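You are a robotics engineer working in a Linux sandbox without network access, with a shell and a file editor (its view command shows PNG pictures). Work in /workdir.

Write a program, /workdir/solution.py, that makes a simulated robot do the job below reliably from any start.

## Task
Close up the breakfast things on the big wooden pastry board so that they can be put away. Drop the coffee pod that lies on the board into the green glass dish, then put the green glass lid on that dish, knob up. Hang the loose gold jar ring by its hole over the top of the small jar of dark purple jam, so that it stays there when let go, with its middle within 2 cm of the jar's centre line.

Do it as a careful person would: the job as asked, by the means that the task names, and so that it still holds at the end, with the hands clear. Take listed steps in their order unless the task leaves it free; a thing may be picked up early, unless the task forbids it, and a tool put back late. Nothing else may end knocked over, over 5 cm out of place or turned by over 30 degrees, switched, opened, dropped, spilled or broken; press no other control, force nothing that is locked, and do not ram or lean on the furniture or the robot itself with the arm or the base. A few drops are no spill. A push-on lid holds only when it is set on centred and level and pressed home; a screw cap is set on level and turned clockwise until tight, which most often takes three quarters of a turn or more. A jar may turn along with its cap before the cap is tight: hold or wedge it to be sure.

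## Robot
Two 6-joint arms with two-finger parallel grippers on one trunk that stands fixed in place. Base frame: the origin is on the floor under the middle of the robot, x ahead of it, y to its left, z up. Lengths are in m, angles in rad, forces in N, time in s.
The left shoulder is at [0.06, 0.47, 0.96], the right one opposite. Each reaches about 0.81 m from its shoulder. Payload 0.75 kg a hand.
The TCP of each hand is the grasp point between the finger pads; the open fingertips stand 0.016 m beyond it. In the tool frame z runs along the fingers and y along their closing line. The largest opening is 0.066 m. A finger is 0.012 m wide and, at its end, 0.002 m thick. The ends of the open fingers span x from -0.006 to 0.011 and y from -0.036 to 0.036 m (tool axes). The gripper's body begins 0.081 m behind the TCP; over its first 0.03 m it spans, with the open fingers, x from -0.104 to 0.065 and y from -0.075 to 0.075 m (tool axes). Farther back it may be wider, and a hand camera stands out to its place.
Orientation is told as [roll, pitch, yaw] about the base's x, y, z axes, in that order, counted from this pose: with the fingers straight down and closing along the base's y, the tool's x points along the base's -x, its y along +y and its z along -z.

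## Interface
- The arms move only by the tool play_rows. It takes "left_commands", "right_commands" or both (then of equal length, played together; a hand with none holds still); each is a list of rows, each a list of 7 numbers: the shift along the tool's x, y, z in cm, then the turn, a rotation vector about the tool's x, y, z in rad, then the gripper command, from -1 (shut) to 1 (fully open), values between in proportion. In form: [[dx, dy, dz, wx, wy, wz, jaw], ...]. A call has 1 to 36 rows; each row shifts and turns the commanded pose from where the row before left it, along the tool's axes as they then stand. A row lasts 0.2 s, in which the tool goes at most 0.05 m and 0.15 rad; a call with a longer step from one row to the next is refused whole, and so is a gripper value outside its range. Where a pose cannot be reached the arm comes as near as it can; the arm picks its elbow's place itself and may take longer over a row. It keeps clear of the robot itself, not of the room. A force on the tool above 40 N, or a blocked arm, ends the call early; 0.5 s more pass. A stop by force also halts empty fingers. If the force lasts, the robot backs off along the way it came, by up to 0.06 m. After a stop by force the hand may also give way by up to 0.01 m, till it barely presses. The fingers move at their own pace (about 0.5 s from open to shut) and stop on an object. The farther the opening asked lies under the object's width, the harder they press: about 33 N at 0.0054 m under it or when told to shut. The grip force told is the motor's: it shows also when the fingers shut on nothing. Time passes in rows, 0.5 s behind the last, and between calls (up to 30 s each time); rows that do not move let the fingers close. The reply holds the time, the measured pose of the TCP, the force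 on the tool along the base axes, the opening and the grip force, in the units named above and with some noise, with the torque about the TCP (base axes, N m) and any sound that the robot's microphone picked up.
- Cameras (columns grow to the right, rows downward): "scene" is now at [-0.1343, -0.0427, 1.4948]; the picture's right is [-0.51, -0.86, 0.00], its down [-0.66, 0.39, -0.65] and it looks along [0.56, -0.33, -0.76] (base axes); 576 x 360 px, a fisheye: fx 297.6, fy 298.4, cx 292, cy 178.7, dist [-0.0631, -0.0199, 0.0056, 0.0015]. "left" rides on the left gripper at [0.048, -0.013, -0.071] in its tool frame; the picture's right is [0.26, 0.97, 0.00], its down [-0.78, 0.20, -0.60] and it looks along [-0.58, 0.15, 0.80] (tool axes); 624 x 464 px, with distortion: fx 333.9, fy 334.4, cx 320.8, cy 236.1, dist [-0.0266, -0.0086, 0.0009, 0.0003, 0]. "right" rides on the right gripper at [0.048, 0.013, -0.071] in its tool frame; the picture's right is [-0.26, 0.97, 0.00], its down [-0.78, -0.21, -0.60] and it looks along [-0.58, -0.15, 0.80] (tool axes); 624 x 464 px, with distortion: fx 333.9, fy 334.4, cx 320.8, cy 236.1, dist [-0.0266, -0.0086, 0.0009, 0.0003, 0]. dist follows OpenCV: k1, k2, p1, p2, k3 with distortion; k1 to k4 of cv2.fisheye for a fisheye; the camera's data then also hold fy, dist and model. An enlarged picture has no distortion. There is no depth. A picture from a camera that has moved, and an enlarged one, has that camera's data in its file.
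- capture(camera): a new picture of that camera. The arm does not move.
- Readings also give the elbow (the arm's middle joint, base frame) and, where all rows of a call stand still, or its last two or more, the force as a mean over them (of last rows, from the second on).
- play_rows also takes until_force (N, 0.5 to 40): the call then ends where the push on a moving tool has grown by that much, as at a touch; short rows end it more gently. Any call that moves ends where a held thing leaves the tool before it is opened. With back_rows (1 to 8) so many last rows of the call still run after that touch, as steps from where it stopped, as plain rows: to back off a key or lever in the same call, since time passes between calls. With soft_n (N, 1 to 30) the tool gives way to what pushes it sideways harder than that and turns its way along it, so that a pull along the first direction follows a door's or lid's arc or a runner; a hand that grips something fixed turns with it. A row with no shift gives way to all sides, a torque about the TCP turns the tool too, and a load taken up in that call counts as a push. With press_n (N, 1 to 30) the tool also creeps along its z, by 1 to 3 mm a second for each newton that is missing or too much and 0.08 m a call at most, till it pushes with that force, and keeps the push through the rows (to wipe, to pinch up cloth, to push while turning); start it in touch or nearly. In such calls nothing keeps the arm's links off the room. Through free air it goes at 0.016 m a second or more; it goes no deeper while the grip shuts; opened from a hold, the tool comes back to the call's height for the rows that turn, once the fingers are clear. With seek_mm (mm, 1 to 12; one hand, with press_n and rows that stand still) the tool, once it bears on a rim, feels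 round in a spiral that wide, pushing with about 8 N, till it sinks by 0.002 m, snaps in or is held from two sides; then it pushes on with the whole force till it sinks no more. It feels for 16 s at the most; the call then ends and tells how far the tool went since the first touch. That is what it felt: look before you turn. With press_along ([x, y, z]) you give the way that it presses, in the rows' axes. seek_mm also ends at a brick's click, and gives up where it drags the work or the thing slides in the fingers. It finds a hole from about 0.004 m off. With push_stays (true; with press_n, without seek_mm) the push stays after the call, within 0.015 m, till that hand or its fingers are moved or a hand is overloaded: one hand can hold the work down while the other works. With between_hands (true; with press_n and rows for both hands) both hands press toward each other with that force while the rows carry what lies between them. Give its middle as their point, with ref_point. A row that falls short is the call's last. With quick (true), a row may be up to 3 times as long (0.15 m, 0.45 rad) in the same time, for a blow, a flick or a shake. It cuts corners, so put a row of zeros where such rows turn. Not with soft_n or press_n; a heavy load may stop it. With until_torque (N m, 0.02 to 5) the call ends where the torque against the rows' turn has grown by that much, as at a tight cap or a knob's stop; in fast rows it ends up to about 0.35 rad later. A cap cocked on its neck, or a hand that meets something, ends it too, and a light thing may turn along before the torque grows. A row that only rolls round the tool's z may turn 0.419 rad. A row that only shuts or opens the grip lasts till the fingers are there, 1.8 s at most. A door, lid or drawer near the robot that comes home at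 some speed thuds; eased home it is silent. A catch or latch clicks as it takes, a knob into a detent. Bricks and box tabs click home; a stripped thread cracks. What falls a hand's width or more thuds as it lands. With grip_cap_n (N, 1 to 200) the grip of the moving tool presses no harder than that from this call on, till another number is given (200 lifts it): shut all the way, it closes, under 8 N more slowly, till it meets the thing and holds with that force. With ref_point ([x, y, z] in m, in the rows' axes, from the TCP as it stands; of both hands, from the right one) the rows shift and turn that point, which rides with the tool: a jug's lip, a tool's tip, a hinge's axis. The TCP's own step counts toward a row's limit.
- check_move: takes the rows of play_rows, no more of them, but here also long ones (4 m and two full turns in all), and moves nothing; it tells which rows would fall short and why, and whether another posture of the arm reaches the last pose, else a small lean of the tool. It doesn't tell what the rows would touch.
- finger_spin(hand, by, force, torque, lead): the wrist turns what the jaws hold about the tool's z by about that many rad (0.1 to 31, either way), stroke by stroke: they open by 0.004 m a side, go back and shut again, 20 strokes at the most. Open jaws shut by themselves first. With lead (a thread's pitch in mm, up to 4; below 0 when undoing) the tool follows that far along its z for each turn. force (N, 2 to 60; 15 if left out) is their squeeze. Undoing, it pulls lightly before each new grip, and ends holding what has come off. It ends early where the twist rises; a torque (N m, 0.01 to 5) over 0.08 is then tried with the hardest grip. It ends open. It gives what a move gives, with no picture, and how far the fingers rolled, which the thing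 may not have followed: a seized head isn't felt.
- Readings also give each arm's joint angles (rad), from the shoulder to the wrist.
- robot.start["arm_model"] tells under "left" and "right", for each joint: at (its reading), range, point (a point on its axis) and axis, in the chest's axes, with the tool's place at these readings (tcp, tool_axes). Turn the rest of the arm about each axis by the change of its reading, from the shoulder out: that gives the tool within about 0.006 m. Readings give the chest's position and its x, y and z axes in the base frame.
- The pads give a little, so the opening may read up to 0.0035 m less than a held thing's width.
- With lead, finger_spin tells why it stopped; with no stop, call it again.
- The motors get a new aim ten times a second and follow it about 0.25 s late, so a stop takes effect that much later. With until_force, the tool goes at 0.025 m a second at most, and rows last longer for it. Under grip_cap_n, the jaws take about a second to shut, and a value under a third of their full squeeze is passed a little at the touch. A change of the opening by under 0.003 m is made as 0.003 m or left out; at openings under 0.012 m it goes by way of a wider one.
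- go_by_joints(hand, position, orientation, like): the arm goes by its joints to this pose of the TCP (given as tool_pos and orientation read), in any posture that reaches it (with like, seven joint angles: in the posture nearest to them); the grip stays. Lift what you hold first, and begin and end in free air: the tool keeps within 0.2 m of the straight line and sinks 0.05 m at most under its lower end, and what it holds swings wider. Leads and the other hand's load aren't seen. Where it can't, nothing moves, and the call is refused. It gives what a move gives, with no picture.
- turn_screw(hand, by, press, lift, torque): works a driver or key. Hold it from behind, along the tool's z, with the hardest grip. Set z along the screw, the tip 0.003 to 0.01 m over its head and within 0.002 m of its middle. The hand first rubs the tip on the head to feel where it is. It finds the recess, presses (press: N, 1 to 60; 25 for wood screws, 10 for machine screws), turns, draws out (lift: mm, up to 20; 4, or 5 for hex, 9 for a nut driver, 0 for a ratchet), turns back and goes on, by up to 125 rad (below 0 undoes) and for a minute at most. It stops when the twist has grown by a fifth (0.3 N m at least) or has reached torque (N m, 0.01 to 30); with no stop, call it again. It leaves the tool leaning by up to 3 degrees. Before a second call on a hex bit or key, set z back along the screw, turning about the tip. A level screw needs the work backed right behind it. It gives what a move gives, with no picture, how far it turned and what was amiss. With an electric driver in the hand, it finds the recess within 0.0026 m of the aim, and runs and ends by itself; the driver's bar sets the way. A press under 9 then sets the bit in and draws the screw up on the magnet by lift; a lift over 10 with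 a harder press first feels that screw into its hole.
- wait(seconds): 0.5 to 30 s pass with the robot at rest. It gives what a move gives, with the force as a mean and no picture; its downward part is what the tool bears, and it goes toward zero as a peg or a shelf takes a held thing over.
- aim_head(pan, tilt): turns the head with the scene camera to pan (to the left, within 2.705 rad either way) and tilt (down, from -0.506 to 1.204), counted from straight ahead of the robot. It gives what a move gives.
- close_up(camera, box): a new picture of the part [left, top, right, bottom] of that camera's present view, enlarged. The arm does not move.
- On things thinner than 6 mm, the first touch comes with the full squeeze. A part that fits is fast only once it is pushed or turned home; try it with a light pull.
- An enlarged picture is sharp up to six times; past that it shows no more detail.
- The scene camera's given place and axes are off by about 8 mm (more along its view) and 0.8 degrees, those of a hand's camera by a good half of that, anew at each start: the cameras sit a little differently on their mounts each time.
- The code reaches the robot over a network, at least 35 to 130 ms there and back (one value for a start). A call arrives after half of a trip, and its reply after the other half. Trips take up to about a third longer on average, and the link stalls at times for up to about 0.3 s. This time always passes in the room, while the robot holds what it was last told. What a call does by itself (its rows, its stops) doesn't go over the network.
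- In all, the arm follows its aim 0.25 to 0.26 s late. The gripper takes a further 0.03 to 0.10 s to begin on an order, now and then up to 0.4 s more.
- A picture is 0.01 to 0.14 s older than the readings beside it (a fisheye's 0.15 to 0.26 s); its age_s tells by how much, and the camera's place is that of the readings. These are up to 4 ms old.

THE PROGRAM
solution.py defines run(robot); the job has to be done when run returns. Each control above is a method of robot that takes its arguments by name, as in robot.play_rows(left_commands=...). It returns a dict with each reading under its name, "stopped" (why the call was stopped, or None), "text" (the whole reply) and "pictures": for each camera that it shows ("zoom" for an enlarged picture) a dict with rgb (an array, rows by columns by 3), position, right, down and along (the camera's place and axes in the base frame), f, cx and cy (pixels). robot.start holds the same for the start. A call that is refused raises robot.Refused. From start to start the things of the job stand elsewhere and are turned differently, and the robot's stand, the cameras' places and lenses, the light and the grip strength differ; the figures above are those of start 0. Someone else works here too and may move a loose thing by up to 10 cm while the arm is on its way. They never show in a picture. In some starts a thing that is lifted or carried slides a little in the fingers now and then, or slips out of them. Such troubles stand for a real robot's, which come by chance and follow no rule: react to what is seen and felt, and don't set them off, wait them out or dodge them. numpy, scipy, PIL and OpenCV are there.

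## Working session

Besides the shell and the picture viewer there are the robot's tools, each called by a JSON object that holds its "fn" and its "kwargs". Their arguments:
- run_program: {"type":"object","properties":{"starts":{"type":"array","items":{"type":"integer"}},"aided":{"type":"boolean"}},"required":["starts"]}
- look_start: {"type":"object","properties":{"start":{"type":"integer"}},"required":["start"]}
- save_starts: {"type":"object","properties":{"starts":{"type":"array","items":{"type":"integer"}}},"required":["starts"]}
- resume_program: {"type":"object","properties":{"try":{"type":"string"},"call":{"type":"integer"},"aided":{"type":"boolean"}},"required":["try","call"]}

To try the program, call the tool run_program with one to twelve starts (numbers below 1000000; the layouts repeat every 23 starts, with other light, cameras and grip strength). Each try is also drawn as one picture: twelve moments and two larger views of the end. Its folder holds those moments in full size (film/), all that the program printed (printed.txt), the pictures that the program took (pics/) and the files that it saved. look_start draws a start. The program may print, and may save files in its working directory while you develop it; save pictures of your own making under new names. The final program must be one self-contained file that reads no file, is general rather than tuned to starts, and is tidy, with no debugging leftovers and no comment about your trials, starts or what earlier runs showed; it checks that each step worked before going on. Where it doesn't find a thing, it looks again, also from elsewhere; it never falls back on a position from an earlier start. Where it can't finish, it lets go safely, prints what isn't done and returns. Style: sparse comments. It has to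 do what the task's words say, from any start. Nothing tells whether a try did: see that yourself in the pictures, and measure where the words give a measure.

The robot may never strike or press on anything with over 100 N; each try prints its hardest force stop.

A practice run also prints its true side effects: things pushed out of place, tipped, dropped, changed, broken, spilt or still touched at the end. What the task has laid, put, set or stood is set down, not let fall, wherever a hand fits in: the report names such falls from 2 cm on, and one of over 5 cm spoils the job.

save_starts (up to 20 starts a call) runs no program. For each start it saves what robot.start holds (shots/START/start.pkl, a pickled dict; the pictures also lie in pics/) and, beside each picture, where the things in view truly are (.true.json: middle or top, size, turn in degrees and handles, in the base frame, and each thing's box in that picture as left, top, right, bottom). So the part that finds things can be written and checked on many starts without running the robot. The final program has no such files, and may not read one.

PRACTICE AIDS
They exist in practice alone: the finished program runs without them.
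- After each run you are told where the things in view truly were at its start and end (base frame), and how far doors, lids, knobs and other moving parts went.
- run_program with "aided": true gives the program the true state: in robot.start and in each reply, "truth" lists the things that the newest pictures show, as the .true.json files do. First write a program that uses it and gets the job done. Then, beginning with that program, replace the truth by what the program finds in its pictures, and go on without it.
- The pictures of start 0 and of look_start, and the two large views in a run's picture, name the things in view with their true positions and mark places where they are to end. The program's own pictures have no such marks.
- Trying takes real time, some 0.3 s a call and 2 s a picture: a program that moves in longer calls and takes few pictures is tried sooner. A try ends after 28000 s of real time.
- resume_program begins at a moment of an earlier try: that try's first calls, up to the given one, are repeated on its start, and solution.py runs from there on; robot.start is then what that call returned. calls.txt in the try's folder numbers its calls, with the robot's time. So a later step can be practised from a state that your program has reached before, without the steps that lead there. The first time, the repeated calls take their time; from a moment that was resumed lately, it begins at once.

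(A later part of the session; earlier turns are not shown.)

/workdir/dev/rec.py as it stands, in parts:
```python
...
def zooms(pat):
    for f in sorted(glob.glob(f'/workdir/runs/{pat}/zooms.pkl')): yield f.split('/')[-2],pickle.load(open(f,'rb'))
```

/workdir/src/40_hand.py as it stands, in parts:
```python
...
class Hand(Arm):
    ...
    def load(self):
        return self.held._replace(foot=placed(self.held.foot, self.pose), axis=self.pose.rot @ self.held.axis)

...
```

```bash
cd /workdir; cat dev/dbg.py dev/t_full.py dev/t_seat.py dev/t_s4.py dev/t_s6.py; echo ------; diff /tmp/src_bak1/60_job.py src/60_job.py
```

```text
np.set_printoptions(precision=1,suppress=True,linewidth=200)
NAMES={'pod':'coffee pod','ring':'jar ring','jar':'preserve jar','dish':'candy dish','lid':'candy dish lid'}
TR={}; REC=[]; NCALL=[0]
class Spy:
    def __init__(s,r): s._r=r; s.start=r.start; s.Refused=r.Refused
    def __getattr__(s,n):
        f=getattr(s._r,n)
        def g(**kw):
            NCALL[0]+=1; r=f(**kw)
            for t in r.get('truth') or []: TR[t['name']]=t
            if r.get('stopped'): print('  !!',NCALL[0],n,r['text'][:300])
            return r
        return g
def tr(k):
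    t=TR.get(NAMES.get(k)); return None if t is None else np.array(t['centre'])
def desc(t): return f"{t.kind} mid={middle(t)*1000} ax={t.axis[:2]*57.3} sc={t.score:.2f}"+('' if tr(t.kind) is None else f" err={(middle(t)-tr(t.kind))*1000} ttilt={TR[NAMES[t.kind]]['tilt']}")
def ang(R): return np.array([np.arccos(-R[2,2]),np.arctan2(R[1,2],R[0,2])])*57.3
_track=View.track
def track(self,guess,spread,give,covers=()):
    t=_track(self,guess,spread,give,covers)
    REC.append(dict(rgb=self.rgb,pic={k:v for k,v in self.__dict__.items() if k not in('layers','rgb')},guess=tuple(guess),found=tuple(t),covers=list(covers),spread=spread,give=give,truth=TR.get(NAMES.get(t.kind))))
    if VERB: print('   ',len(REC)-1,'hand ' if self.dist is not None else 'scene',desc(t),'d',(middle(t)-middle(guess))*1000)
    return t
View.track=track; VERB=True
def dump():
    import pickle; pickle.dump(REC,open('rec.pkl','wb'))
import sys
_run=run
def wrap(cls,name,after):
    f=getattr(cls,name)
    def g(self,*a,**k):
        r=f(self,*a,**k); after(self,r,*a); return r
    setattr(cls,name,g)
def instrument(out):
    S={}
    def say(*a):
        for f in (out,sys.stdout): print(*a,file=f)
    lg=Job.let_go; pk=Job.pick; tri=Job.tried; ex=Board.expect
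    def let_go(self,hand):
        k=hand.held.kind; to={'pod':'dish','lid':'dish','ring':'jar'}[k]
        if TR:
            self.board.zoom(middle(hand.load())-hand.bias,0.1); S[k]=f"{k} {ang(hand.pose.rot).round()} {((tr(k)-tr(to))*1000).round()} {TR[NAMES[k]]['tilt']}"
        print('LETGO',NCALL[0],k,S.get(k),hand.width); lg(self,hand)
    def pick(self,thing,*a):
        print('PICK',thing.kind,NCALL[0]); hand=pk(self,thing,*a); print('  w',hand.side,ang(hand.pose.rot),hand.width,'held',middle(hand.held)*1000,'bias',hand.bias*1000,'lean',rotvec(hand.lean)*57.3); return hand
    def tried(self,action):
        def a():
            try: return action()
            except (Setback,self.robot.Refused) as e: print('SB',NCALL[0],str(e)[:110],file=out); raise
        return tri(self,a)
    Job.let_go=let_go; Job.pick=pick; Job.tried=tried
    def res(k,to,extra):
        if k!='ring': return
        s=f"{S.pop(k,k)} -> {((tr(k)-tr(to))*1000).round()} {TR[NAMES[k]]['tilt']}" if TR else k
        print(s,'|',extra)
    wrap(Board,'pod_share',lambda s,r,d: res('pod','dish',f'{r:.2f}'))
    def rel(r,d): return r and f"{((middle(r)-middle(d))*1000).round()} {np.arccos(r.axis[2])*57.3:.0f} {r.score:.2f}"
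    wrap(Board,'lid_over',lambda s,r,d: res('lid','dish',rel(r,d)))
    wrap(Board,'ring_over',lambda s,r,d: res('ring','jar',rel(r,d)))
    wrap(Job,'ring_is_on',lambda s,r: print('cov',round(getattr(s,'covered',-1),2)))
    def sv(s,r):
        global VERB; VERB=True
        for t in s.things.values(): print(desc(t))
    wrap(Board,'survey',sv)
    def expect(self,kind,covers):
        th=self.things[kind]; rf=View.refine; n=len(outline(th,self.wide.eye,covers).points)
        def refine(v,*a,**k):
            r=rf(v,*a,**k); print('   expect',n,desc(r),(middle(r)-middle(th))*1000); return r
        View.refine=refine
        try: ex(self,kind,covers)
        finally: View.refine=rf
    Board.expect=expect
    wrap(Job,'spot_load',lambda s,r,h,c,sp: h.held.kind=='ring' and TR and print('   REL',type(c).__name__,'seen',(middle(r)-top(s.board.things['jar']))*1000,'est',(middle(h.load())-h.bias-top(s.board.things['jar']))*1000,'true',(tr('ring')-tr('jar'))*1000-[0,0,46],'jar',tr('jar')[:2]*1000,'ax',r.axis[:2]*57.3,h.load().axis[:2]*57.3,TR['jar ring']['tilt'],'%.2f'%r.score))
    wrap(Arm,'glide',lambda s,r,p,*a: s.held and s.held.kind=='ring' and print('     glide',NCALL[0],difference(p[-1],s.pose)*[1000,1000,1000,57,57,57]))
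    zm=Board.zoom
    def zoom(self,spot,radius):
        v=zm(self,spot,radius); ZOOMS.append(dict(call=NCALL[0],rgb=v.rgb,pic={k:x for k,x in v.__dict__.items() if k not in('layers','rgb')},things={k:tuple(t) for k,t in self.things.items()},level=self.level,truth=dict(TR))); return v
    Board.zoom=zoom
ZOOMS=[]
def run(robot):
    global VERB
    out=sys.stdout; sys.stdout=open('log.txt','w'); VERB=False
    instrument(out)
    try: _run(Spy(robot))
    finally:
        dump(); import pickle; pickle.dump(ZOOMS,open('zooms.pkl','wb')); sys.stdout.close(); sys.stdout=out; print(open('log.txt').read().splitlines()[-1])
def _st(self,kind,step,check,f=Job.see_through):
    if kind!='ring': return f(self,kind,step,check)
    self.tried(step)
    self.board.zoom(top(self.board.things['jar']),0.1); print('OPENED',((tr('ring')-tr('jar'))*1000).round(),TR['jar ring']['tilt'],file=OUT)
    for hand in self.hands: self.tried(lambda: self.retreat(hand))
    self.tried(check); return True
Job.see_through=_st
OUT=sys.stdout
def _seat(self,hand,spot,level,cameras):
    out=unit(-np.sign(hand.held.foot[1])*level[:,1]*[1,1,0]); fw=ahead(level); F=np.array([out,fw,UP])*1000; j0=tr('jar'); R=0.032
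    room=((finger_blocks(hand.width)[0]-hand.held.foot)@hand.held.axis).min()
    def at(tilt,aside,fore,depth):
        rot=turn(tilt*np.cross(UP,out))@level
        return Pose(spot+hand.bias+(aside*out+fore*fw)/1000+(R*np.sin(tilt)-depth/1000)*UP-rot@free.foot,rot)
    def fmt(l):
        e=F@(l.foot-spot); a=F@l.axis*0.0573; return f"{e[0]:.0f},{e[1]:.0f},{e[2]:.1f}|{a[0]:.0f},{a[1]:.0f}"
    def T(n):
        self.check_hold(hand); l=shifted(hand.load(),-hand.bias)
        v=cameras[-1].zoom(middle(l),0.1); w=v.track(l,0.004,(0.001,0.001,0.005,0.05),hand.scene_covers()+self.board.hiding(l,v.eye,'jar'))
        r=F@(tr('ring')-tr('jar')-[0.0018,0.0012,0.054]); j=F@(tr('jar')-j0)
        print(f"{n} {r[0]:.0f},{r[1]:.0f},{r[2]:.0f}|{TR['jar ring']['tilt']} e {fmt(l)} w {fmt(w)} j {j[0]:.0f},{j[1]:.0f}",file=OUT); return l,w
    def go(*st): hand.glide([at(*s) for s in st],0.002,learn=False,fine=True)
    def high(l): return (l.foot-spot)[2]+R*np.linalg.norm(l.axis[:2])
    free=hand.held; th=0.16; d=min(room*1000,8)+1
    hand.settle(at(0,0,0,-16),0.002); hand.settle(at(th,5,0,-9),0.002,fine=True); self.check_hold(hand); free=hand.held
    for c in cameras: self.spot_load(hand,c,0.005)
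    print(f'w{hand.width*1000:.1f} room{room*1000:.1f} t{ang(level)[0]:.0f}',file=OUT)
    hand.settle(at(th,5,0,-3),0.0015,fine=True)
    go((th,5,0,d-1)); T('D')
    go((th,-3,0,d),(th,-6,3,d),(th,-8,-3,d),(th,-10,0,d)); T('P')
    go((0,-8,0,d)); l,w=T('L')
    for k in range(2):
        if high(w)<-0.0025: break
        go((0,-6,6,d),(0,-6,-6,d),(0,-8,0,d+1)); l,w=T('S')
Job.seat=_seat
OUT=sys.stdout
def _seat(self,hand,spot,level,cameras):
    out=unit(-np.sign(hand.held.foot[1])*level[:,1]*[1,1,0]); fw=ahead(level); F=np.array([out,fw,UP])*1000; j0=tr('jar'); R=0.032
    room=((finger_blocks(hand.width)[0]-hand.held.foot)@hand.held.axis).min()
    def at(tilt,aside,fore,depth):
        rot=turn(tilt*np.cross(UP,out))@level
        return Pose(spot+hand.bias+(aside*out+fore*fw)/1000+(R*np.sin(tilt)-depth/1000)*UP-rot@free.foot,rot)
    def fmt(l):
        e=F@(l.foot-spot); a=F@l.axis*0.0573; return f"{e[0]:.0f},{e[1]:.0f},{e[2]:.1f}|{a[0]:.0f},{a[1]:.0f}"
    def T(n):
        self.check_hold(hand); l=shifted(hand.load(),-hand.bias)
        v=cameras[-1].zoom(middle(l),0.1); w=v.track(l,0.004,(0.001,0.001,0.005,0.05),hand.scene_covers()+self.board.hiding(l,v.eye,'jar'))
        r=F@(tr('ring')-tr('jar')-[0.0018,0.0012,0.054]); j=F@(tr('jar')-j0)
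        print(f"{n} {r[0]:.0f},{r[1]:.0f},{r[2]:.0f}|{TR['jar ring']['tilt']} e {fmt(l)} w {fmt(w)} j {j[0]:.0f},{j[1]:.0f}",file=OUT); return l,w
    def go(*st): hand.glide([at(*s) for s in st],0.002,learn=False,fine=True)
    def high(l): return (l.foot-spot)[2]+R*np.linalg.norm(l.axis[:2])
    free=hand.held; th=0.16; d=min(room*1000,8)+1.5
    hand.settle(at(th,5,0,-8),0.002); self.check_hold(hand); free=hand.held
    for c in cameras: self.spot_load(hand,c,0.005)
    print(f'w{hand.width*1000:.1f} room{room*1000:.1f} t{ang(level)[0]:.0f}',file=OUT)
    hand.settle(at(th,5,0,-5),0.002); hand.settle(at(th,5,0,-1),0.0015,fine=True)
    go((th,5,0,d-1)); go((th,-3,0,d),(th,-6,3,d),(th,-8,-3,d),(th,-10,0,d)); T('P')
    go((0,-8,0,d)); l,ring=T('L')
    self.let_go(hand); hand.glide([raised(hand.pose,0.024)],0.004,learn=False,fine=True); hand.grip(0.0)
    tip=np.array([0.008,0,0.016])
    def Z(n,x=''):
        self.board.zoom(spot,0.1); r=F@(tr('ring')-tr('jar')-[0.0018,0.0012,0.054]); j=F@(tr('jar')-j0)
        print(f"{n} {r[0]:.0f},{r[1]:.0f},{r[2]:.0f}|{TR['jar ring']['tilt']} j {j[0]:.0f},{j[1]:.0f}",x,file=OUT); return r[2]
    for k in range(4):
        fits=[]
        for c in cameras:
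            v=c.zoom(middle(ring),0.1); ring=v.track(ring,0.005,(0.002,0.002,0.002,0.1),hand.scene_covers()+self.board.hiding(ring,v.eye,'jar')); fits.append(ring)
        own=hand.look().track(shifted(ring,hand.bias),0.005,(0.002,0.002,0.002,0.1),hand.finger_covers()); fits.append(shifted(own,-hand.bias))
        if Z('O',' '.join(fmt(f)+' %.2f'%f.score for f in fits))<-20: break
        axis=unit(sum(f.axis for f in fits)); h=-unit(axis*[1,1,0]); rim=unit(h-axis*(axis@h))
        p=top(own._replace(axis=axis))+0.0315*rim
        P=lambda q: Pose(q-level@tip,level)
        hand.glide([P(p+0.014*UP)],0.006); hand.settle(P(p+0.008*UP),0.002); hand.settle(P(p+0.004*UP),0.0015,fine=True)
        hand.glide([P(p),P(p-(0.008+0.002*k)*UP+0.003*h)],0.001,learn=False,fine=True)
        e=placed(tip,hand.pose)-p; Z('T',f'tip {e@h*1000:.0f},{e[2]*1000:.0f}')
        hand.glide([P(p+0.014*UP)],0.004,learn=False,fine=True)
    hand.held=free
Job.seat=_seat
------
11d10
<         self.regrasps = 2
94a94,99
>         if thing.kind == 'ring' and hand.width > 0.0035:
>             # The thin wall sits askew between the pads; a little farther back it turns flat against them.
>             hand.grip(grip.opening)
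>             thing = shifted(thing, -0.01 * ahead(rot))
>             hand.settle(grasp_pose(thing, rot, side))
>             hand.grip(0.0)
114,115c119,134
<     def spot_load(self, hand):
<         """Ties the hand's frame to the scene camera's by the load."""
---
>     def watch(self, hand, thing):
>         """Turns a free hand's camera on a thing from the side, and ties the hand's frame to the thing's top."""
>         self.travel(hand, choose_post(self.board, hand, thing))
>         hand.look()
>         view = hand.zoom(top(thing), 0.16)
>         covers = self.board.hiding(thing, view.eye)
>         shifts = lattice(0.05, 0.05, 0.002) @ across(unit(top(thing) - view.eye))
>         hand.bias = hand.bias + view.best_shifts([thing], shifts, 0.003, covers, 1)[0].foot - thing.foot
>         for _ in range(2):
>             seen = hand.zoom(top(thing), 0.1).track(thing, 0.006, (0.015, 0.015, 0.015, 0.04), covers)
>             if seen.score < 0.85 * SURE[thing.kind]:
>                 raise Setback(f'the {thing.kind} cannot be seen from the side')
>             hand.bias = top(hand.straighten(shifted(seen, hand.bias))) - top(thing)
> 
>     def spot_load(self, hand, camera, spread):
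>         """Ties the hand's frame to the scene camera's by the load, as another camera sees it."""
117,120c136,141
<         view = self.board.zoom(middle(guess), 0.1)
<         seen = view.track(guess, 0.015, (0.01, 0.01, 0.01, 0.05), hand.scene_covers())
<         if seen.score > 0.75 * SURE[guess.kind]:
<             hand.tie(middle(hand.load()) - middle(seen), middle(seen) - view.eye, 0.002 / seen.score ** 2 * 0.7)
---
>         view = camera.zoom(middle(guess), 0.1)
>         covers = hand.scene_covers() + (self.board.hiding(guess, view.eye, 'jar') if guess.kind == 'ring' else [])
>         seen = view.track(guess, spread, (spread, spread, spread, 0.07), covers)
>         if seen.score > 0.85 * SURE[guess.kind]:
>             hand.tie(middle(hand.load()) - middle(seen), middle(seen) - view.eye, 0.0025 / seen.score ** 2)
>         return seen
131c152
<         self.spot_load(hand)
---
>         self.spot_load(hand, self.board, 0.015)
162c183
<         """Lets the ring go level and a little beyond the jar's middle, so that it tips over the top and wedges."""
---
>         """The ring's hole barely takes the jar's top, so the free hand watches from the side as well."""
165c186
<         spot = jar.foot + (HEIGHT['jar'] + HEIGHT['ring'] / 2) * UP
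---
>         spot = top(jar) + HEIGHT['ring'] / 2 * UP
167,171c188,191
<         pitched = hand.load().axis[2] < np.cos(0.07)
<         pose = self.bring(hand, 'jar', [(0, spot)], 300, 0.035, ['jar'])
<         lean = np.arccos((pose.rot @ hand.held.axis)[2])
<         if pitched and lean > 0.12 and self.regrasps:
<             self.regrasps -= 1
---
>         free = next(other for other in self.hands if other is not hand)
>         cameras = [self.board, free] if self.tried(lambda: self.watch(free, jar)) else [self.board]
>         rot = self.bring(hand, 'jar', [(0, spot)], 300, 0.035, ['jar']).rot
>         if (rot @ hand.held.axis)[2] < np.cos(0.25):
173c193,194
<         self.set_down(hand, moved(pose, (0.0025 - 0.03 * lean ** 2) * ahead(pose.rot) + 0.029 * lean * UP), 0.001)
---
>         self.spot_load(hand, cameras[-1], 0.012)
>         self.seat(hand, top(jar), rot, cameras)
174a196,211
> 
>     def seat(self, hand, spot, level, cameras):
>         """Hooks the ring's free side over the jar's edge, draws it against the jar and lowers it level."""
>         free_side = np.sign(hand.held.foot[1]) * level[:, 1]
>         tipped = turn(0.2 * np.cross(UP, free_side)) @ level
>         lean = tipped @ hand.held.axis * [1, 1, 0]
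> 
>         def at(rot, aside, height):
>             return Pose(spot + hand.bias + aside * unit(lean) + height * UP - rot @ hand.held.foot, rot)
> 
>         hand.settle(at(tipped, 0.004, 0.007 + RADIUS['ring'] * np.linalg.norm(lean)))
>         for stage in ([(tipped, 0.004, 0.001)], [(tipped, -0.002, -0.002)], [(level, -0.003, -0.006)], []):
>             for camera in cameras:
>                 self.spot_load(hand, camera, 0.005)
>             if stage:
>                 hand.glide([at(*s) for s in stage], 0.002, learn=False)
```

```bash
cd /workdir; ls runs | tail -40; ls runs/050_start12; cat runs/050_start12/log.txt | head -120
```

```text
041_start3
041_start4
042_start3
042_start4
043_start3
043_start4
044_start3
044_start4
045_start1
045_start12
045_start19
045_start3
045_start4
045_start6
046_start3
046_start4
047_start1
047_start12
047_start19
047_start3
047_start4
047_start6
048_start1
048_start12
048_start19
048_start3
048_start4
048_start6
049_start1
049_start12
049_start19
049_start3
049_start4
049_start6
050_start1
050_start12
050_start19
050_start3
050_start4
050_start6
calls.txt
film
film.png
log.txt
pics
printed.txt
rec.pkl
solution.py
zooms.pkl
dish mid=[587.8   0.7 974.8] ax=[-0.2  0.1] sc=0.81 err=[12.8 -5.3  7.8] ttilt=0
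lid mid=[ 589.3 -149.8  990.8] ax=[-0.1  0.1] sc=0.57 err=[14.3 -5.8  7.8] ttilt=0
pod mid=[564.2 219.  963.8] ax=[0. 0.] sc=0.76 err=[ 9.2 -7.   7.8] ttilt=0
ring mid=[566.  124.5 949.8] ax=[-0.1  0. ] sc=0.74 err=[ 9.  -6.5  7.8] ttilt=0
jar mid=[661.4 115.8 987.8] ax=[-0.1  0.1] sc=0.72 err=[11.4 -5.2  7.8] ttilt=0
ramekin mid=[655.6 230.  964.8] ax=[-0.1  0.1] sc=0.55
PICK pod 23
    7 hand  pod mid=[556.  222.8 958.4] ax=[-0.7 -2.5] sc=0.74 err=[ 1.  -3.2  2.4] ttilt=0 d [-8.1  3.8 -5.4]
    8 hand  pod mid=[554.2 220.3 958.4] ax=[-0.1 -0.1] sc=0.73 err=[-0.8 -5.7  2.4] ttilt=0 d [-1.   0.3  0.2]
    9 hand  pod mid=[556.  220.8 956.2] ax=[0. 0.] sc=0.61 err=[ 1.  -5.2  0.2] ttilt=0 d [ 1.8  0.5 -2.1]
    10 hand  pod mid=[551.8 221.5 974.1] ax=[ 1.3 -1.1] sc=0.75 err=[ 1.8 -4.5  0.1] ttilt=0 d [ 0.5 -0.  -0.4]
  w left [ 49.2 -12.4] 0.0452 held [10.6  0.3  8.6] bias [-9.   1.5 -6.8] lean [-2.5  0.8  0. ]
    11 hand  pod mid=[ 577.     6.1 1040. ] ax=[-2.3  5.7] sc=0.68 err=[-1.  -3.9 -4. ] ttilt=8 d [-0.7  1.3  0.6]
    12 scene pod mid=[ 576.6    5.5 1058.9] ax=[-2.2  7.6] sc=0.72 err=[-1.4 -4.5 14.9] ttilt=8 d [-9.4  0.9 12.2]
   expect 61 dish mid=[587.7   0.9 974.8] ax=[-0.4  0.1] sc=0.79 err=[12.7 -5.1  7.8] ttilt=0 [-0.1  0.2  0. ]
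LETGO 52 pod pod [ 58. -62.] [10. -2. 27.] 8 0.0452
PICK lid 68
   expect 104 lid mid=[ 589.5 -149.8  990.8] ax=[-0.6  0.4] sc=0.59 err=[14.5 -5.8  7.8] ttilt=0 [-0.   0.1  0. ]
    13 hand  lid mid=[ 583.8 -146.7  993.1] ax=[ 2.5 -1.6] sc=0.41 err=[ 8.8 -2.7 10.1] ttilt=0 d [-5.7  3.1  2.3]
    14 hand  lid mid=[ 582.1 -149.3  991.9] ax=[ 0.1 -0.1] sc=0.39 err=[ 7.1 -5.3  8.9] ttilt=0 d [-3.9 -1.1 -1.2]
    15 hand  lid mid=[ 578.1 -151.5  992. ] ax=[ 0.1 -0.2] sc=0.37 err=[ 3.1 -7.5  9. ] ttilt=0 d [-4.  -2.1  0. ]
    16 hand  lid mid=[ 576.2 -155.6 1005.1] ax=[ 1.2 -4.2] sc=0.48 err=[ 5.2 -9.6  9.1] ttilt=0 d [-2.2  0.3  0.3]
  w right [66.5 52.1] 0.0248 held [24.   1.2  8.5] bias [-8.3  0.2  1.1] lean [-1.9 -2.6  0. ]
    17 hand  lid mid=[ 579.8    3.1 1075.3] ax=[-4.5 -0.9] sc=0.51 err=[ 2.8 -7.9  4.3] ttilt=4 d [ 0.2  0.6 -0.8]
    18 hand  lid mid=[ 567.6   -8.  1078.5] ax=[-1.2 -4.3] sc=0.55 err=[ -2.4 -12.    6.5] ttilt=3 d [-4.1 -4.8 -0.5]
    19 scene lid mid=[ 581.4   -7.3 1073.2] ax=[ 0.2 -5. ] sc=0.45 err=[ 11.4 -11.3   1.2] ttilt=3 d [ 5.5  0.8 -4.2]
   expect 47 dish mid=[586.9   1.  974.9] ax=[-0.6  0.2] sc=0.73 err=[11.9 -5.   7.9] ttilt=0 [-0.7  0.3  0. ]
  !! 97 play_rows time: 84.4
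left_tool_pos: [0.3022, 0.4695, 1.1583]
left_orientation: [0.003, 0.005, 0.002]
left_force: [-0.8, 0.1, -1.7]
left_torque: [-0.04, -0.31, -0.02]
left_gripper_width: 0.066
left_finger_force: 0.0
left_joint angles: [0.003, -0.332, 0.0, 1.58, -0.003, 1.899, 0.003]
left_elbow: [0.019, 0.4699,
Setback: the right arm was stopped: stopped in row 4 (right hand): the force on the tool passed its limit at 40 N (the readings are from after the stop); the commanded pose is now the measured one
  !! 98 play_rows time: 85.5
left_tool_pos: [0.3022, 0.4695, 1.1583]
left_orientation: [0.003, 0.005, 0.002]
left_force: [-0.9, 0.1, -1.2]
left_torque: [0.01, -0.33, -0.01]
left_gripper_width: 0.066
left_finger_force: 0.0
left_joint angles: [0.003, -0.332, 0.0, 1.58, -0.003, 1.899, 0.003]
left_elbow: [0.019, 0.4699, 
Setback: the right arm was stopped: stopped in row 3 (right hand): the force on the tool passed its limit at 40 N (the readings are from after the stop); the commanded pose is now the measured one
  !! 99 play_rows time: 86.8
left_tool_pos: [0.3022, 0.4695, 1.1583]
left_orientation: [0.003, 0.005, 0.002]
left_force: [-1.6, -0.5, -2.0]
left_torque: [-0.05, -0.32, -0.04]
left_gripper_width: 0.066
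left_finger_force: 0.0
left_joint angles: [0.003, -0.332, 0.0, 1.58, -0.003, 1.899, 0.003]
left_elbow: [0.019, 0.4699
Setback: the right arm was stopped: stopped in row 4 (right hand): the force on the tool passed its limit at 40 N (the readings are from after the stop); the commanded pose is now the measured one
LETGO 106 lid lid [67. 52.] [  -5. -147.   17.] 1 0.0248
    20 scene lid mid=[ 581.6   -3.8 1041.7] ax=[-0.  -0.6] sc=0.16 err=[ 11.6 137.2  58.7] ttilt=0 d [ -6.3  -4.3 -15.2]
PICK lid 118
   expect 105 lid mid=[ 584.6 -146.2  990.8] ax=[-0.2  0.2] sc=0.58 err=[14.6 -5.2  7.8] ttilt=0 [ 0.  0. -0.]
    21 hand  lid mid=[ 572.8 -155.4  995.4] ax=[ 0.5 -2.3] sc=0.46 err=[  2.8 -14.4  12.4] ttilt=0 d [-2.9 -8.5  2.3]
    22 hand  lid mid=[ 575.5 -155.8  992.4] ax=[ 0.1 -0.2] sc=0.43 err=[  5.5 -14.8   9.4] ttilt=0 d [ 2.2  1.8 -1.5]
    23 hand  lid mid=[ 573.6 -155.2  991. ] ax=[ 0.1 -0.1] sc=0.43 err=[  3.6 -14.2   8. ] ttilt=0 d [-2.   0.8 -1.4]
    24 hand  lid mid=[ 573.1 -158.5 1002.3] ax=[-2.4 -3.5] sc=0.46 err=[  2.1 -14.5   8.3] ttilt=0 d [-0.3  0.5  0.4]
  w right [63.2 52.2] 0.0267 held [21.   1.1 10.2] bias [-10.6  -9.6   1. ] lean [-4.4 -3.4  0. ]
    25 hand  lid mid=[ 573.3   -9.8 1074.2] ax=[-4.2 -0.8] sc=0.51 err=[ -2.7 -10.8   4.2] ttilt=3 d [-1.4  1.1 -1. ]
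    26 hand  lid mid=[ 573.6   -9.1 1078.8] ax=[ 1.  -0.3] sc=0.52 err=[-1.4 -8.1  5.8] ttilt=4 d [1.3 2.8 1.1]
    27 hand  lid mid=[ 576.4  -10.5 1075. ] ax=[0.4 0.6] sc=0.52 err=[ -2.6 -10.5   5. ] ttilt=3 d [-1.3 -1.9 -0.8]
    28 scene lid mid=[ 592.    -4.5 1075.8] ax=[1.8 1.6] sc=0.69 err=[13.  -4.5  5.8] ttilt=3 d [ 5.1 -3.6  1.8]
   expect 49 dish mid=[587.    0.9 974.9] ax=[-0.6  0.2] sc=0.74 err=[12.  -5.1  7.9] ttilt=0 [-0.5  0.2  0. ]
LETGO 156 lid lid [60. 50.] [-1. -2. 84.] 2 0.0267
    29 scene lid mid=[ 587.8   -0.9 1054. ] ax=[-0.6  0.9] sc=0.57 err=[14.8 -4.9  5. ] ttilt=0 d [-0.1 -1.5 -2.9]
PICK ring 166
   expect 91 ring mid=[565.7 124.4 949.8] ax=[-0.5  0.2] sc=0.75 err=[ 8.7 -6.6  7.8] ttilt=0 [-0.  0.  0.]
    30 hand  ring mid=[553.2 124.5 938.4] ax=[-0.5  0.5] sc=0.75 err=[-3.8 -6.5 -3.6] ttilt=0 d [-8.9 -0.5  4.9]
    31 hand  ring mid=[551.3 126.8 939.3] ax=[ 0.  -0.2] sc=0.77 err=[-5.7 -4.2 -2.7] ttilt=0 d [-1.4  1.9  1.6]
    32 hand  ring mid=[552.  126.8 939. ] ax=[-0.1  0.1] sc=0.82 err=[-5.  -4.2 -3. ] ttilt=0 d [ 0.6  0.1 -0.4]
     glide 192 [-0.5 -1.   1.1  0.   0.1 -0. ]
    33 hand  ring mid=[546.3 136.4 963.3] ax=[1.  4.5] sc=0.87 err=[-4.7 -2.6 -2.7] ttilt=5 d [ 2.5 -1.8  3.2]
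  w left [ 54.5 -48.1] 0.0066 held [  7.4 -31.5   9.9] bias [-13.6   1.9 -11. ] lean [-2.2  1.4  0. ]
    34 scene jar mid=[662.8 115.5 987.6] ax=[-0.6  1.5] sc=0.79 err=[12.8 -5.5  7.6] ttilt=0 d [ 1.2 -0.1 -0.2]
    35 scene jar mid=[661.  114.8 988.1] ax=[-0.1  0.5] sc=0.80 err=[11.  -6.2  8.1] ttilt=0 d [-0.7 -0.9  0.3]
     glide 200 [-1.1 -3.6 -6.7 -0.1  0.6 -0.9]
     glide 201 [-1.5  2.   2.3  0.2  0.1 -0. ]
     glide 202 [ 0.3  0.5  3.1  0.  -0.2 -0. ]
     glide 203 [-1.  -0.8 -3.9  0.   0.3  0.2]
     glide 204 [ 0.2 -1.6 -0.7  0.1  0.3 -0.4]
    36 hand  ring mid=[ 644.8  117.6 1064.6] ax=[-1.  -0.3] sc=0.84 err=[-2.2 -3.4 -0.4] ttilt=0 d [ 0.4 -0.4 -0.5]
    37 scene ring mid=[ 657.3  116.6 1071.6] ax=[-1.1  1.3] sc=0.76 err=[10.3 -4.4  6.6] ttilt=0 d [-1.   0.9 -4. ]
   REL Board seen [-3.9  0.7 37.8] est [-4.3  0.6 38.3] true [-3.  0. 39.] jar [650. 121.] ax [-1.1  1.3] [-1.  -0.3] 0 0.76
   expect 88 jar mid=[661.5 115.6 987.8] ax=[-0.5  0.4] sc=0.69 err=[11.5 -5.4  7.8] ttilt=0 [-0.1  0.  -0. ]
    38 scene ring mid=[ 658.1  125.8 1070.6] ax=[-0.2 -2.1] sc=0.85 err=[11.1  4.8  5.6] ttilt=0 d [ 1.2  9.3 -1.5]
   REL Hand seen [-3.2  9.8 36.8] est [-4.8  1.9 38. ] true [-3.  0. 39.] jar [650. 121.] ax [-0.2 -2.1] [-1.  -0.3] 0 0.85
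     glide 209 [-0.7  0.1  1.9 -0.1  0.1  0.3]
     glide 210 [-0.6  0.   2.  -0.1  0.1  0.2]
     glide 211 [ 0.1 -0.4 -0.7 -0.1 -0.1 -0.3]
    39 hand  ring mid=[ 652.4  121.1 1046.7] ax=[3.5 7.8] sc=0.82 err=[-2.6 -2.9 -1.3] ttilt=9 d [-0.1  0.2 -0.2]
    40 scene ring mid=[ 666.   120.1 1054.8] ax=[2.9 9.2] sc=0.80 err=[11.  -3.9  6.8] ttilt=9 d [ 1.9 -1.1  0.9]
   REL Board seen [ 4.7  4.2 21. ] est [ 3.4  4.4 21. ] true [ 5.  3. 22.] jar [650. 121.] ax [2.9 9.2] [3.5 7.8] 9 0.80
    41 scene ring mid=[ 665.1  121.8 1055.1] ax=[3.9 5.9] sc=0.81 err=[10.1 -2.2  7.1] ttilt=9 d [0.5 1.4 0.3]
   REL Hand seen [ 3.9  5.8 21.3] est [ 3.5  4.6 21.4] true [ 5.  3. 22.] jar [650. 121.] ax [3.9 5.9] [3.5 7.8] 9 0.81
     glide 215 [ 0.6 -0.4  2.2  0.2 -0.1 -0.3]
     glide 216 [ 0.7  0.2 -0.9  0.1  0.2  0.2]
     glide 217 [-0.4 -1.1  0.4  0.3  0.3 -0.2]
     glide 218 [-0.4  0.5 -1.7  0.5  0.6 -0. ]
     glide 219 [3.6 5.3 0.6 0.6 0.2 0.3]
    42 hand  ring mid=[ 648.4  113.7 1030. ] ax=[2.8 9.9] sc=0.71 err=[-2.6 -3.3 -3. ] ttilt=8 d [ 0.4 -0.7 -1.7]
    43 scene ring mid=[ 660.7  113.1 1040.3] ax=[3.1 6.7] sc=0.65 err=[ 9.7 -3.9  7.3] ttilt=8 d [-0.1  0.   1.9]
     glide 222 [4.  4.1 3.7 0.5 0.2 0.5]
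    44 hand  ring mid=[ 649.3  111.9 1031.5] ax=[-1.3  5.9] sc=0.71 err=[-1.7 -4.1 -1.5] ttilt=5 d [-0.1 -1.3  3.3]
    45 scene ring mid=[ 661.1  111.5 1040.8] ax=[1.4 5.2] sc=0.58 err=[10.1 -4.5  7.8] ttilt=5 d [-0.6  0.1  0.9]
LETGO 225 ring ring [ 52. -27.] [ 1.  1. 53.] 5 0.0066
    46 scene ring mid=[ 657.4  113.7 1035.1] ax=[-0.8  8.8] sc=0.62 err=[ 7.4 -5.3  8.1] ttilt=17 d [-3.7  2.2 -5.7]
    47 scene ring mid=[ 657.6  113.8 1035.7] ax=[-0.2 13. ] sc=0.69 err=[ 7.6 -5.2  8.7] ttilt=17 d [0.2 0.1 0.6]
    48 hand  ring mid=[ 643.9  113.1 1026.8] ax=[-1.8 13.7] sc=0.65 err=[-6.1 -5.9 -0.2] ttilt=17 d [-1.3 -1.3 -0.4]
    49 scene ring mid=[ 655.8  111.7 1032.4] ax=[-7.9  6.4] sc=0.44 err=[ 5.8 -3.3 28.4] ttilt=0 d [-1.7 -2.2 -3.3]
    50 scene ring mid=[ 653.5  111.2 1028.1] ax=[-1.   5.3] sc=0.65 err=[ 3.5 -3.8 24.1] ttilt=0 d [-2.4 -0.4 -4.3]
    51 hand  ring mid=[ 642.9  111.4 1021.8] ax=[2.4 1.2] sc=0.45 err=[-7.1 -3.6 17.8] ttilt=0 d [ 1.8 -0.4  2.2]
LETGO 245 ring ring [ 52. -28.] [ 0.  0. 24.] 0 0.0
```

```bash
cd /workdir; grep -l seek dev/*.py; for r in 048 050; do for s in 1 3 4 6 12 19; do echo "== $r $s"; grep -v '^$' runs/${r}_start$s/printed.txt | cut -c1-110 | head -14; done; done
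```

```text
== 048 1
w1.4 room9.4 t47
D 2,2,1|8 e 4,-1,1.8|8,-2 w 6,0,-0.5|7,-0 j 0,0
P -1,0,-3|11 e -4,-1,-0.2|11,1 w -4,-1,-1.0|11,2 j -3,1
L -2,1,-5|8 e -2,3,-4.8|3,1 w -4,-0,-2.9|3,6 j -3,0
S -1,3,-4|10 e -4,-0,-3.2|2,1 w -5,-3,-3.2|1,8 j -5,-3
S -1,10,-3|12 e -6,3,-0.9|4,1 w -7,1,0.9|5,8 j -7,-9
OPENED [ 5. -6. 44.] 31
Done.
== 048 3
w1.6 room12.0 t37
D 5,1,-2|11 e 5,1,-1.2|11,1 w 5,1,-1.6|10,3 j 0,0
P 1,1,-4|13 e -3,-1,-1.5|12,5 w -3,-1,-1.9|12,6 j -3,-1
L -1,1,-3|8 e -6,-1,-2.7|8,5 w -5,-0,-1.2|5,6 j -4,-0
S 1,1,-4|6 e -5,1,-7.9|6,3 w -4,1,-4.8|2,2 j -5,0
OPENED [ 3.  1. 50.] 7
Done.
== 048 4
w1.6 room9.6 t55
D 4,3,1|11 e 5,3,-1.3|10,-5 w 5,2,0.6|10,-3 j 0,0
P 0,0,-3|10 e -4,-2,-4.9|11,-1 w -2,-2,-3.2|11,0 j -4,-0
L -1,1,-4|7 e -5,-5,-4.1|6,-0 w -4,-4,-5.3|3,4 j -5,-0
OPENED [ 3.  1. 50.] 8
Done.
== 048 6
w1.6 room6.9 t34
D 7,2,1|10 e 6,1,0.5|10,-2 w 7,1,0.9|10,-2 j 0,0
P -0,0,-2|10 e -3,-1,0.0|10,1 w -3,-1,-0.6|10,2 j -4,1
L -1,2,-4|8 e -1,1,-0.5|4,7 w -2,0,-2.9|4,6 j -2,1
S -0,2,-4|8 e -5,-3,-0.1|3,7 w -4,-3,-4.4|1,9 j -6,-1
S -1,2,-4|7 e -5,-3,-0.2|3,7 w -6,-3,-4.1|1,8 j -6,-2
OPENED [ 4. -1. 50.] 8
Done.
== 048 12
w1.7 room7.8 t59
D 6,0,4|12 e 7,5,2.3|9,-6 w 8,4,3.4|9,-7 j 0,0
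P 1,-2,0|11 e 0,2,-2.5|12,-7 w 1,1,-0.6|9,-6 j -2,0
L -0,0,-4|6 e 3,-3,1.3|-4,-13 w 2,-3,-5.8|2,-10 j -4,0
S -0,0,-6|4 e -5,-1,-1.6|1,-12 w -6,1,-6.2|1,-7 j -7,-1
OPENED [ 2.  1. 48.] 5
Done.
== 048 19
w1.4 room13.1 t62
D 7,1,1|12 e 7,1,5.7|13,-7 w 7,1,1.8|11,-2 j 0,0
P -0,2,-2|8 e -2,0,3.6|11,-7 w -3,-0,-0.6|9,-2 j -3,-0
L -1,2,-3|5 e -4,1,1.5|10,-11 w -4,1,2.5|12,-8 j -4,0
S -1,1,-4|10 e -3,2,-5.0|7,-10 w -2,2,-6.9|1,-9 j -4,2
S -1,1,-5|11 e -5,2,-5.7|7,-11 w -4,3,-6.9|1,-10 j -5,1
OPENED [ 2.  1. 49.] 11
Done.
== 050 1
w1.4 room5.4 t45
P -3,4,4|8 e -2,1,3.3|8,4 w -2,0,3.1|8,6 j -0,-1
L -5,4,0|7 e -4,-3,-2.3|-0,3 w -2,-2,-0.9|-2,6 j -1,-2
O -6,6,-10|31 j -1,-2 -7,-2,-7.5|-10,7 0.56 -4,0,-5.9|-9,11 0.51 -4,1,-5.5|-14,10 0.52
T -6,9,-10|35 j -1,-2 tip 6,-9
O -6,9,-10|35 j -1,-2 -6,-0,-8.7|-10,11 0.53 -2,1,-3.2|-11,15 0.53 -1,1,-2.0|-17,19 0.51
T -6,9,-10|35 j -1,-2 tip 2,-11
O -6,9,-10|35 j -1,-2 -5,-1,-6.6|-16,26 0.62 -3,2,-7.7|-19,27 0.82 -2,3,-10.8|-18,27 0.87
T -4,7,-8|24 j -1,-2 tip 2,-5
O -4,7,-10|31 j -1,-2 -2,-0,-9.2|-14,24 0.66 -2,1,-7.8|-17,25 0.84 -0,-0,-10.7|-18,25 0.76
T -4,5,-7|20 j -1,-2 tip -1,-5
OPENED [ 2. -7. 44.] 31
Done.
== 050 3
SB 67 the lid has been moved
w1.6 room8.3 t33
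P -1,1,-5|9 e -4,-0,-2.7|10,0 w -3,-0,-2.5|10,0 j -3,-0
L -1,1,-4|6 e -4,2,-4.9|6,-0 w -4,1,-2.6|6,-1 j -3,1
O 3,2,-8|17 j -10,7 -5,3,-2.0|8,1 0.38 -6,6,-8.1|16,3 0.72 -9,7,-8.8|15,5 0.74
T -10,-4,-8|38 j -10,7 tip 4,-8
O -10,-4,-8|38 j -10,7 -6,5,-11.1|9,2 0.38 -7,4,-12.6|12,2 0.46 -9,7,-14.1|1,-2 0.45
T -10,-1,-8|38 j -11,7 tip 2,-6
O -10,-3,-9|37 j -11,7 -6,4,-13.8|-1,2 0.59 -6,2,-12.6|-7,4 0.49 -13,7,-13.8|-4,-1 0.54
T 1,-3,-6|19 j -11,7 tip 0,-4
O 1,-3,-6|19 j -11,7 -8,6,-11.4|-1,-5 0.66 -8,6,-13.1|-6,-8 0.48 -8,5,-12.8|-5,-5 0.62
T 4,-1,-4|21 j -11,7 tip 7,3
OPENED [-3.  5. 45.] 31
Done.
== 050 4
SB 67 the lid has been moved
w1.6 room9.3 t55
P 1,1,-2|14 e -3,-3,-3.0|13,-0 w -1,-1,-2.5|13,2 j -3,0
L -1,1,-3|7 e -1,-5,-2.5|5,2 w 1,-3,-4.6|6,4 j -1,0
O -2,4,-4|16 j -1,0 -2,0,-5.8|-0,8 0.58 -0,0,-4.1|-3,16 0.70 1,1,-3.8|-4,16 0.81
T 1,2,-4|15 j -1,0 tip 1,-5
O 104,54,-92|180 j -1,0 1,-6,-10.0|-6,9 0.47 -0,-6,-12.1|-5,6 0.45 -6,-4,-12.9|-4,5 0.48
OPENED [115.  29. -38.] 180
Done.
== 050 6
SB 78 the right arm was stopped: stopped in row 5 (right hand): the held thing left the tool; the commanded po
w2.1 room5.3 t33
P 1,2,-2|10 e -3,-3,-1.1|9,4 w -3,-3,-1.4|9,4 j -5,-2
L -0,3,-2|8 e -5,-2,1.5|9,6 w -4,-1,-1.2|7,4 j -6,-1
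O 44,-2,-68|90 j -11,-3 -12,2,-10.9|-1,-6 0.42 -13,2,-14.1|2,-1 0.56 -14,1,-15.5|3,2 0.53
OPENED [ 31.  34. -14.] 90
Done.
== 050 12
SB 97 the right arm was stopped: stopped in row 4 (right hand): the force on the tool passed its limit at 40 N
SB 98 the right arm was stopped: stopped in row 3 (right hand): the force on the tool passed its limit at 40 N
SB 99 the right arm was stopped: stopped in row 4 (right hand): the force on the tool passed its limit at 40 N
w6.6 room5.4 t52
P -0,0,-1|8 e -4,1,-3.2|10,-2 w -4,1,-1.4|7,-0 j -5,1
L -1,-1,-1|5 e -4,3,-1.8|4,-4 w -5,2,-0.9|5,-1 j -5,3
O 1,-3,-7|17 j -5,3 -5,-2,-6.6|7,-5 0.62 -5,-1,-5.9|11,-6 0.69 -7,-2,-6.3|11,-8 0.65
T -2,-1,-30|0 j -5,3 tip 4,-9
O -2,-1,-30|0 j -5,3 -7,-1,-9.3|1,-10 0.44 -9,-4,-13.6|4,-3 0.65 -8,-3,-11.5|2,2 0.45
OPENED [ 0.  0. 24.] 0
Done.
== 050 19
w1.4 room9.5 t62
P 1,2,-3|11 e -2,1,-5.5|11,-7 w -1,0,-4.2|8,-4 j -3,-1
L -1,2,-4|8 e -2,1,-6.9|-0,-12 w -1,1,-6.9|0,-6 j -3,-1
O 3,2,-8|17 j -5,-2 -1,-1,-10.1|-7,-5 0.49 -2,-3,-13.6|-5,-1 0.50 -3,-3,-11.1|3,2 0.43
T 3,2,-8|17 j -5,-2 tip 3,-0
O 3,2,-8|17 j -5,-2 -1,-2,-11.6|-4,-2 0.53 -2,-3,-13.7|-4,-0 0.51 -2,-3,-11.8|1,-0 0.42
T 3,3,-8|18 j -4,-2 tip 4,-5
O 2,3,-7|16 j -3,-3 -1,-2,-11.2|-3,-2 0.51 -1,-1,-13.7|-4,-2 0.48 0,-1,-12.5|1,1 0.36
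T 2,3,-7|16 j -3,-3 tip 4,-3
O 2,3,-7|16 j -3,-3 -0,-0,-12.5|-2,-3 0.51 0,-0,-9.0|5,-3 0.54 -1,-1,-7.2|16,0 0.66
T -2,3,6|12 j -3,-3 tip 7,3
OPENED [ 5.  1. 47.] 16
Done.
```

```bash
cd /workdir; for s in runs/039_*; do echo "== $s"; cut -c1-130 $s/printed.txt | head -14; done; python3 - <<'E'
import pickle
z=pickle.load(open('/workdir/runs/048_start4/zooms.pkl','rb'))
for x in z[-8:]:
    t=x['truth']; print(x['call'],{k:(v['centre'],v['tilt']) for k,v in t.items() if 'jar' in k})
print(t['preserve jar'],t['jar ring'])
E
```

```text
== runs/039_start1
ring [ 47. -49.] [-2.  1. 58.] 7 -> [-3. 12. 44.] 39 | [-5. 11. 44.] 41 0.87
cov 0.52
Done.
== runs/039_start12
ring [ 56. -37.] [ 2.  2. 50.] 8 -> [ 2.  5. 46.] 18 | [ 2.  5. 49.] 22 0.74
cov 0.43
Done.
== runs/039_start19
ring [ 62. -28.] [ 1.  0. 52.] 8 -> [ 2. -1. 24.] 0 | [-7.  4. 40.] 46 0.35
cov 0.06
SB 180 the ring was not found
ring -> [ 2. -1. 24.] 0 | [-7.  5. 40.] 46 0.35
cov 0.06
SB 192 the ring was not found
ring -> [ 2. -1. 24.] 0 | [-7.  5. 40.] 46 0.36
cov 0.06
SB 204 the ring was not found
ring -> [ 2. -1. 24.] 0 | None
cov 0.06
SB 216 the ring was not found
ring -> [ 2. -1. 24.] 0 | [-7.  5. 40.] 46 0.35
cov 0.06
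== runs/039_start3
ring [ 31. -33.] [ 2.  1. 50.] 2 -> [ 2.  1. 24.] 0 | None
cov 0.52
SB 180 the ring was not found
ring -> [ 2.  1. 24.] 0 | [-6.  5. 40.] 46 0.40
cov 0.04
SB 193 the ring was not found
ring -> [ 2.  1. 24.] 0 | [-6.  5. 40.] 46 0.40
cov 0.04
SB 206 the ring was not found
ring -> [ 2.  1. 24.] 0 | [-6.  4. 39.] 46 0.40
cov 0.04
SB 219 the ring was not found
ring -> [ 2.  1. 24.] 0 | [-6.  5. 40.] 46 0.39
cov 0.04
== runs/039_start4
ring [ 50. -40.] [ 2. -1. 51.] 4 -> [ 2. -1. 24.] 0 | [-7.  4. 39.] 46 0.39
cov 0.05
SB 169 the ring was not found
ring -> [ 2. -1. 24.] 0 | [-7.  4. 40.] 46 0.40
cov 0.05
SB 181 the ring was not found
ring -> [ 2. -1. 24.] 0 | [-7.  4. 40.] 46 0.40
cov 0.05
SB 194 the ring was not found
ring -> [ 2. -1. 24.] 0 | [-7.  4. 40.] 46 0.39
cov 0.04
SB 207 the ring was not found
ring -> [ 2. -1. 24.] 0 | [-7.  4. 40.] 46 0.40
cov 0.05
== runs/039_start6
SB 76 the right arm was stopped: stopped in row 6 (right hand): the held thing left the tool; the commanded pose is 
ring [ 35. -42.] [ 2.  1. 51.] 3 -> [ 3.  1. 24.] 0 | None
cov 0.57
SB 191 the jar was not found
ring -> [ 3.  1. 24.] 0 | None
cov 0.57
SB 204 the jar was not found
ring -> [ 3.  1. 24.] 0 | None
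cov 0.57
SB 217 the jar was not found
ring -> [ 3.  1. 24.] 0 | None
cov 0.57
SB 230 the jar was not found
ring -> [ 3.  1. 24.] 0 | None
103 {'jar ring': ([0.461, 0.04, 0.942], 0), 'preserve jar': ([0.554, 0.03, 0.98], 0)}
128 {'jar ring': ([0.554, 0.023, 1.076], 1), 'preserve jar': ([0.554, 0.03, 0.98], 0)}
129 {'jar ring': ([0.554, 0.023, 1.076], 1), 'preserve jar': ([0.554, 0.03, 0.98], 0)}
139 {'jar ring': ([0.562, 0.032, 1.052], 10), 'preserve jar': ([0.554, 0.03, 0.98], 0)}
155 {'jar ring': ([0.552, 0.027, 1.031], 7), 'preserve jar': ([0.55, 0.027, 0.981], 1)}
157 {'jar ring': ([0.553, 0.028, 1.03], 8), 'preserve jar': ([0.55, 0.027, 0.98], 0)}
166 {'jar ring': ([0.553, 0.028, 1.029], 9), 'preserve jar': ([0.55, 0.027, 0.98], 0)}
167 {'jar ring': ([0.553, 0.028, 1.029], 9), 'preserve jar': ([0.55, 0.027, 0.98], 0)}
{'name': 'preserve jar', 'centre': [0.55, 0.027, 0.98], 'size': [0.07, 0.067, 0.092], 'yaw': 3.0, 'tilt': 0, 'foot_top_z': [0.934, 1.026]} {'name': 'jar ring', 'centre': [0.553, 0.028, 1.029], 'size': [0.069, 0.071, 0.016], 'yaw': -34.0, 'tilt': 9, 'foot_top_z': [1.014, 1.045]}
```

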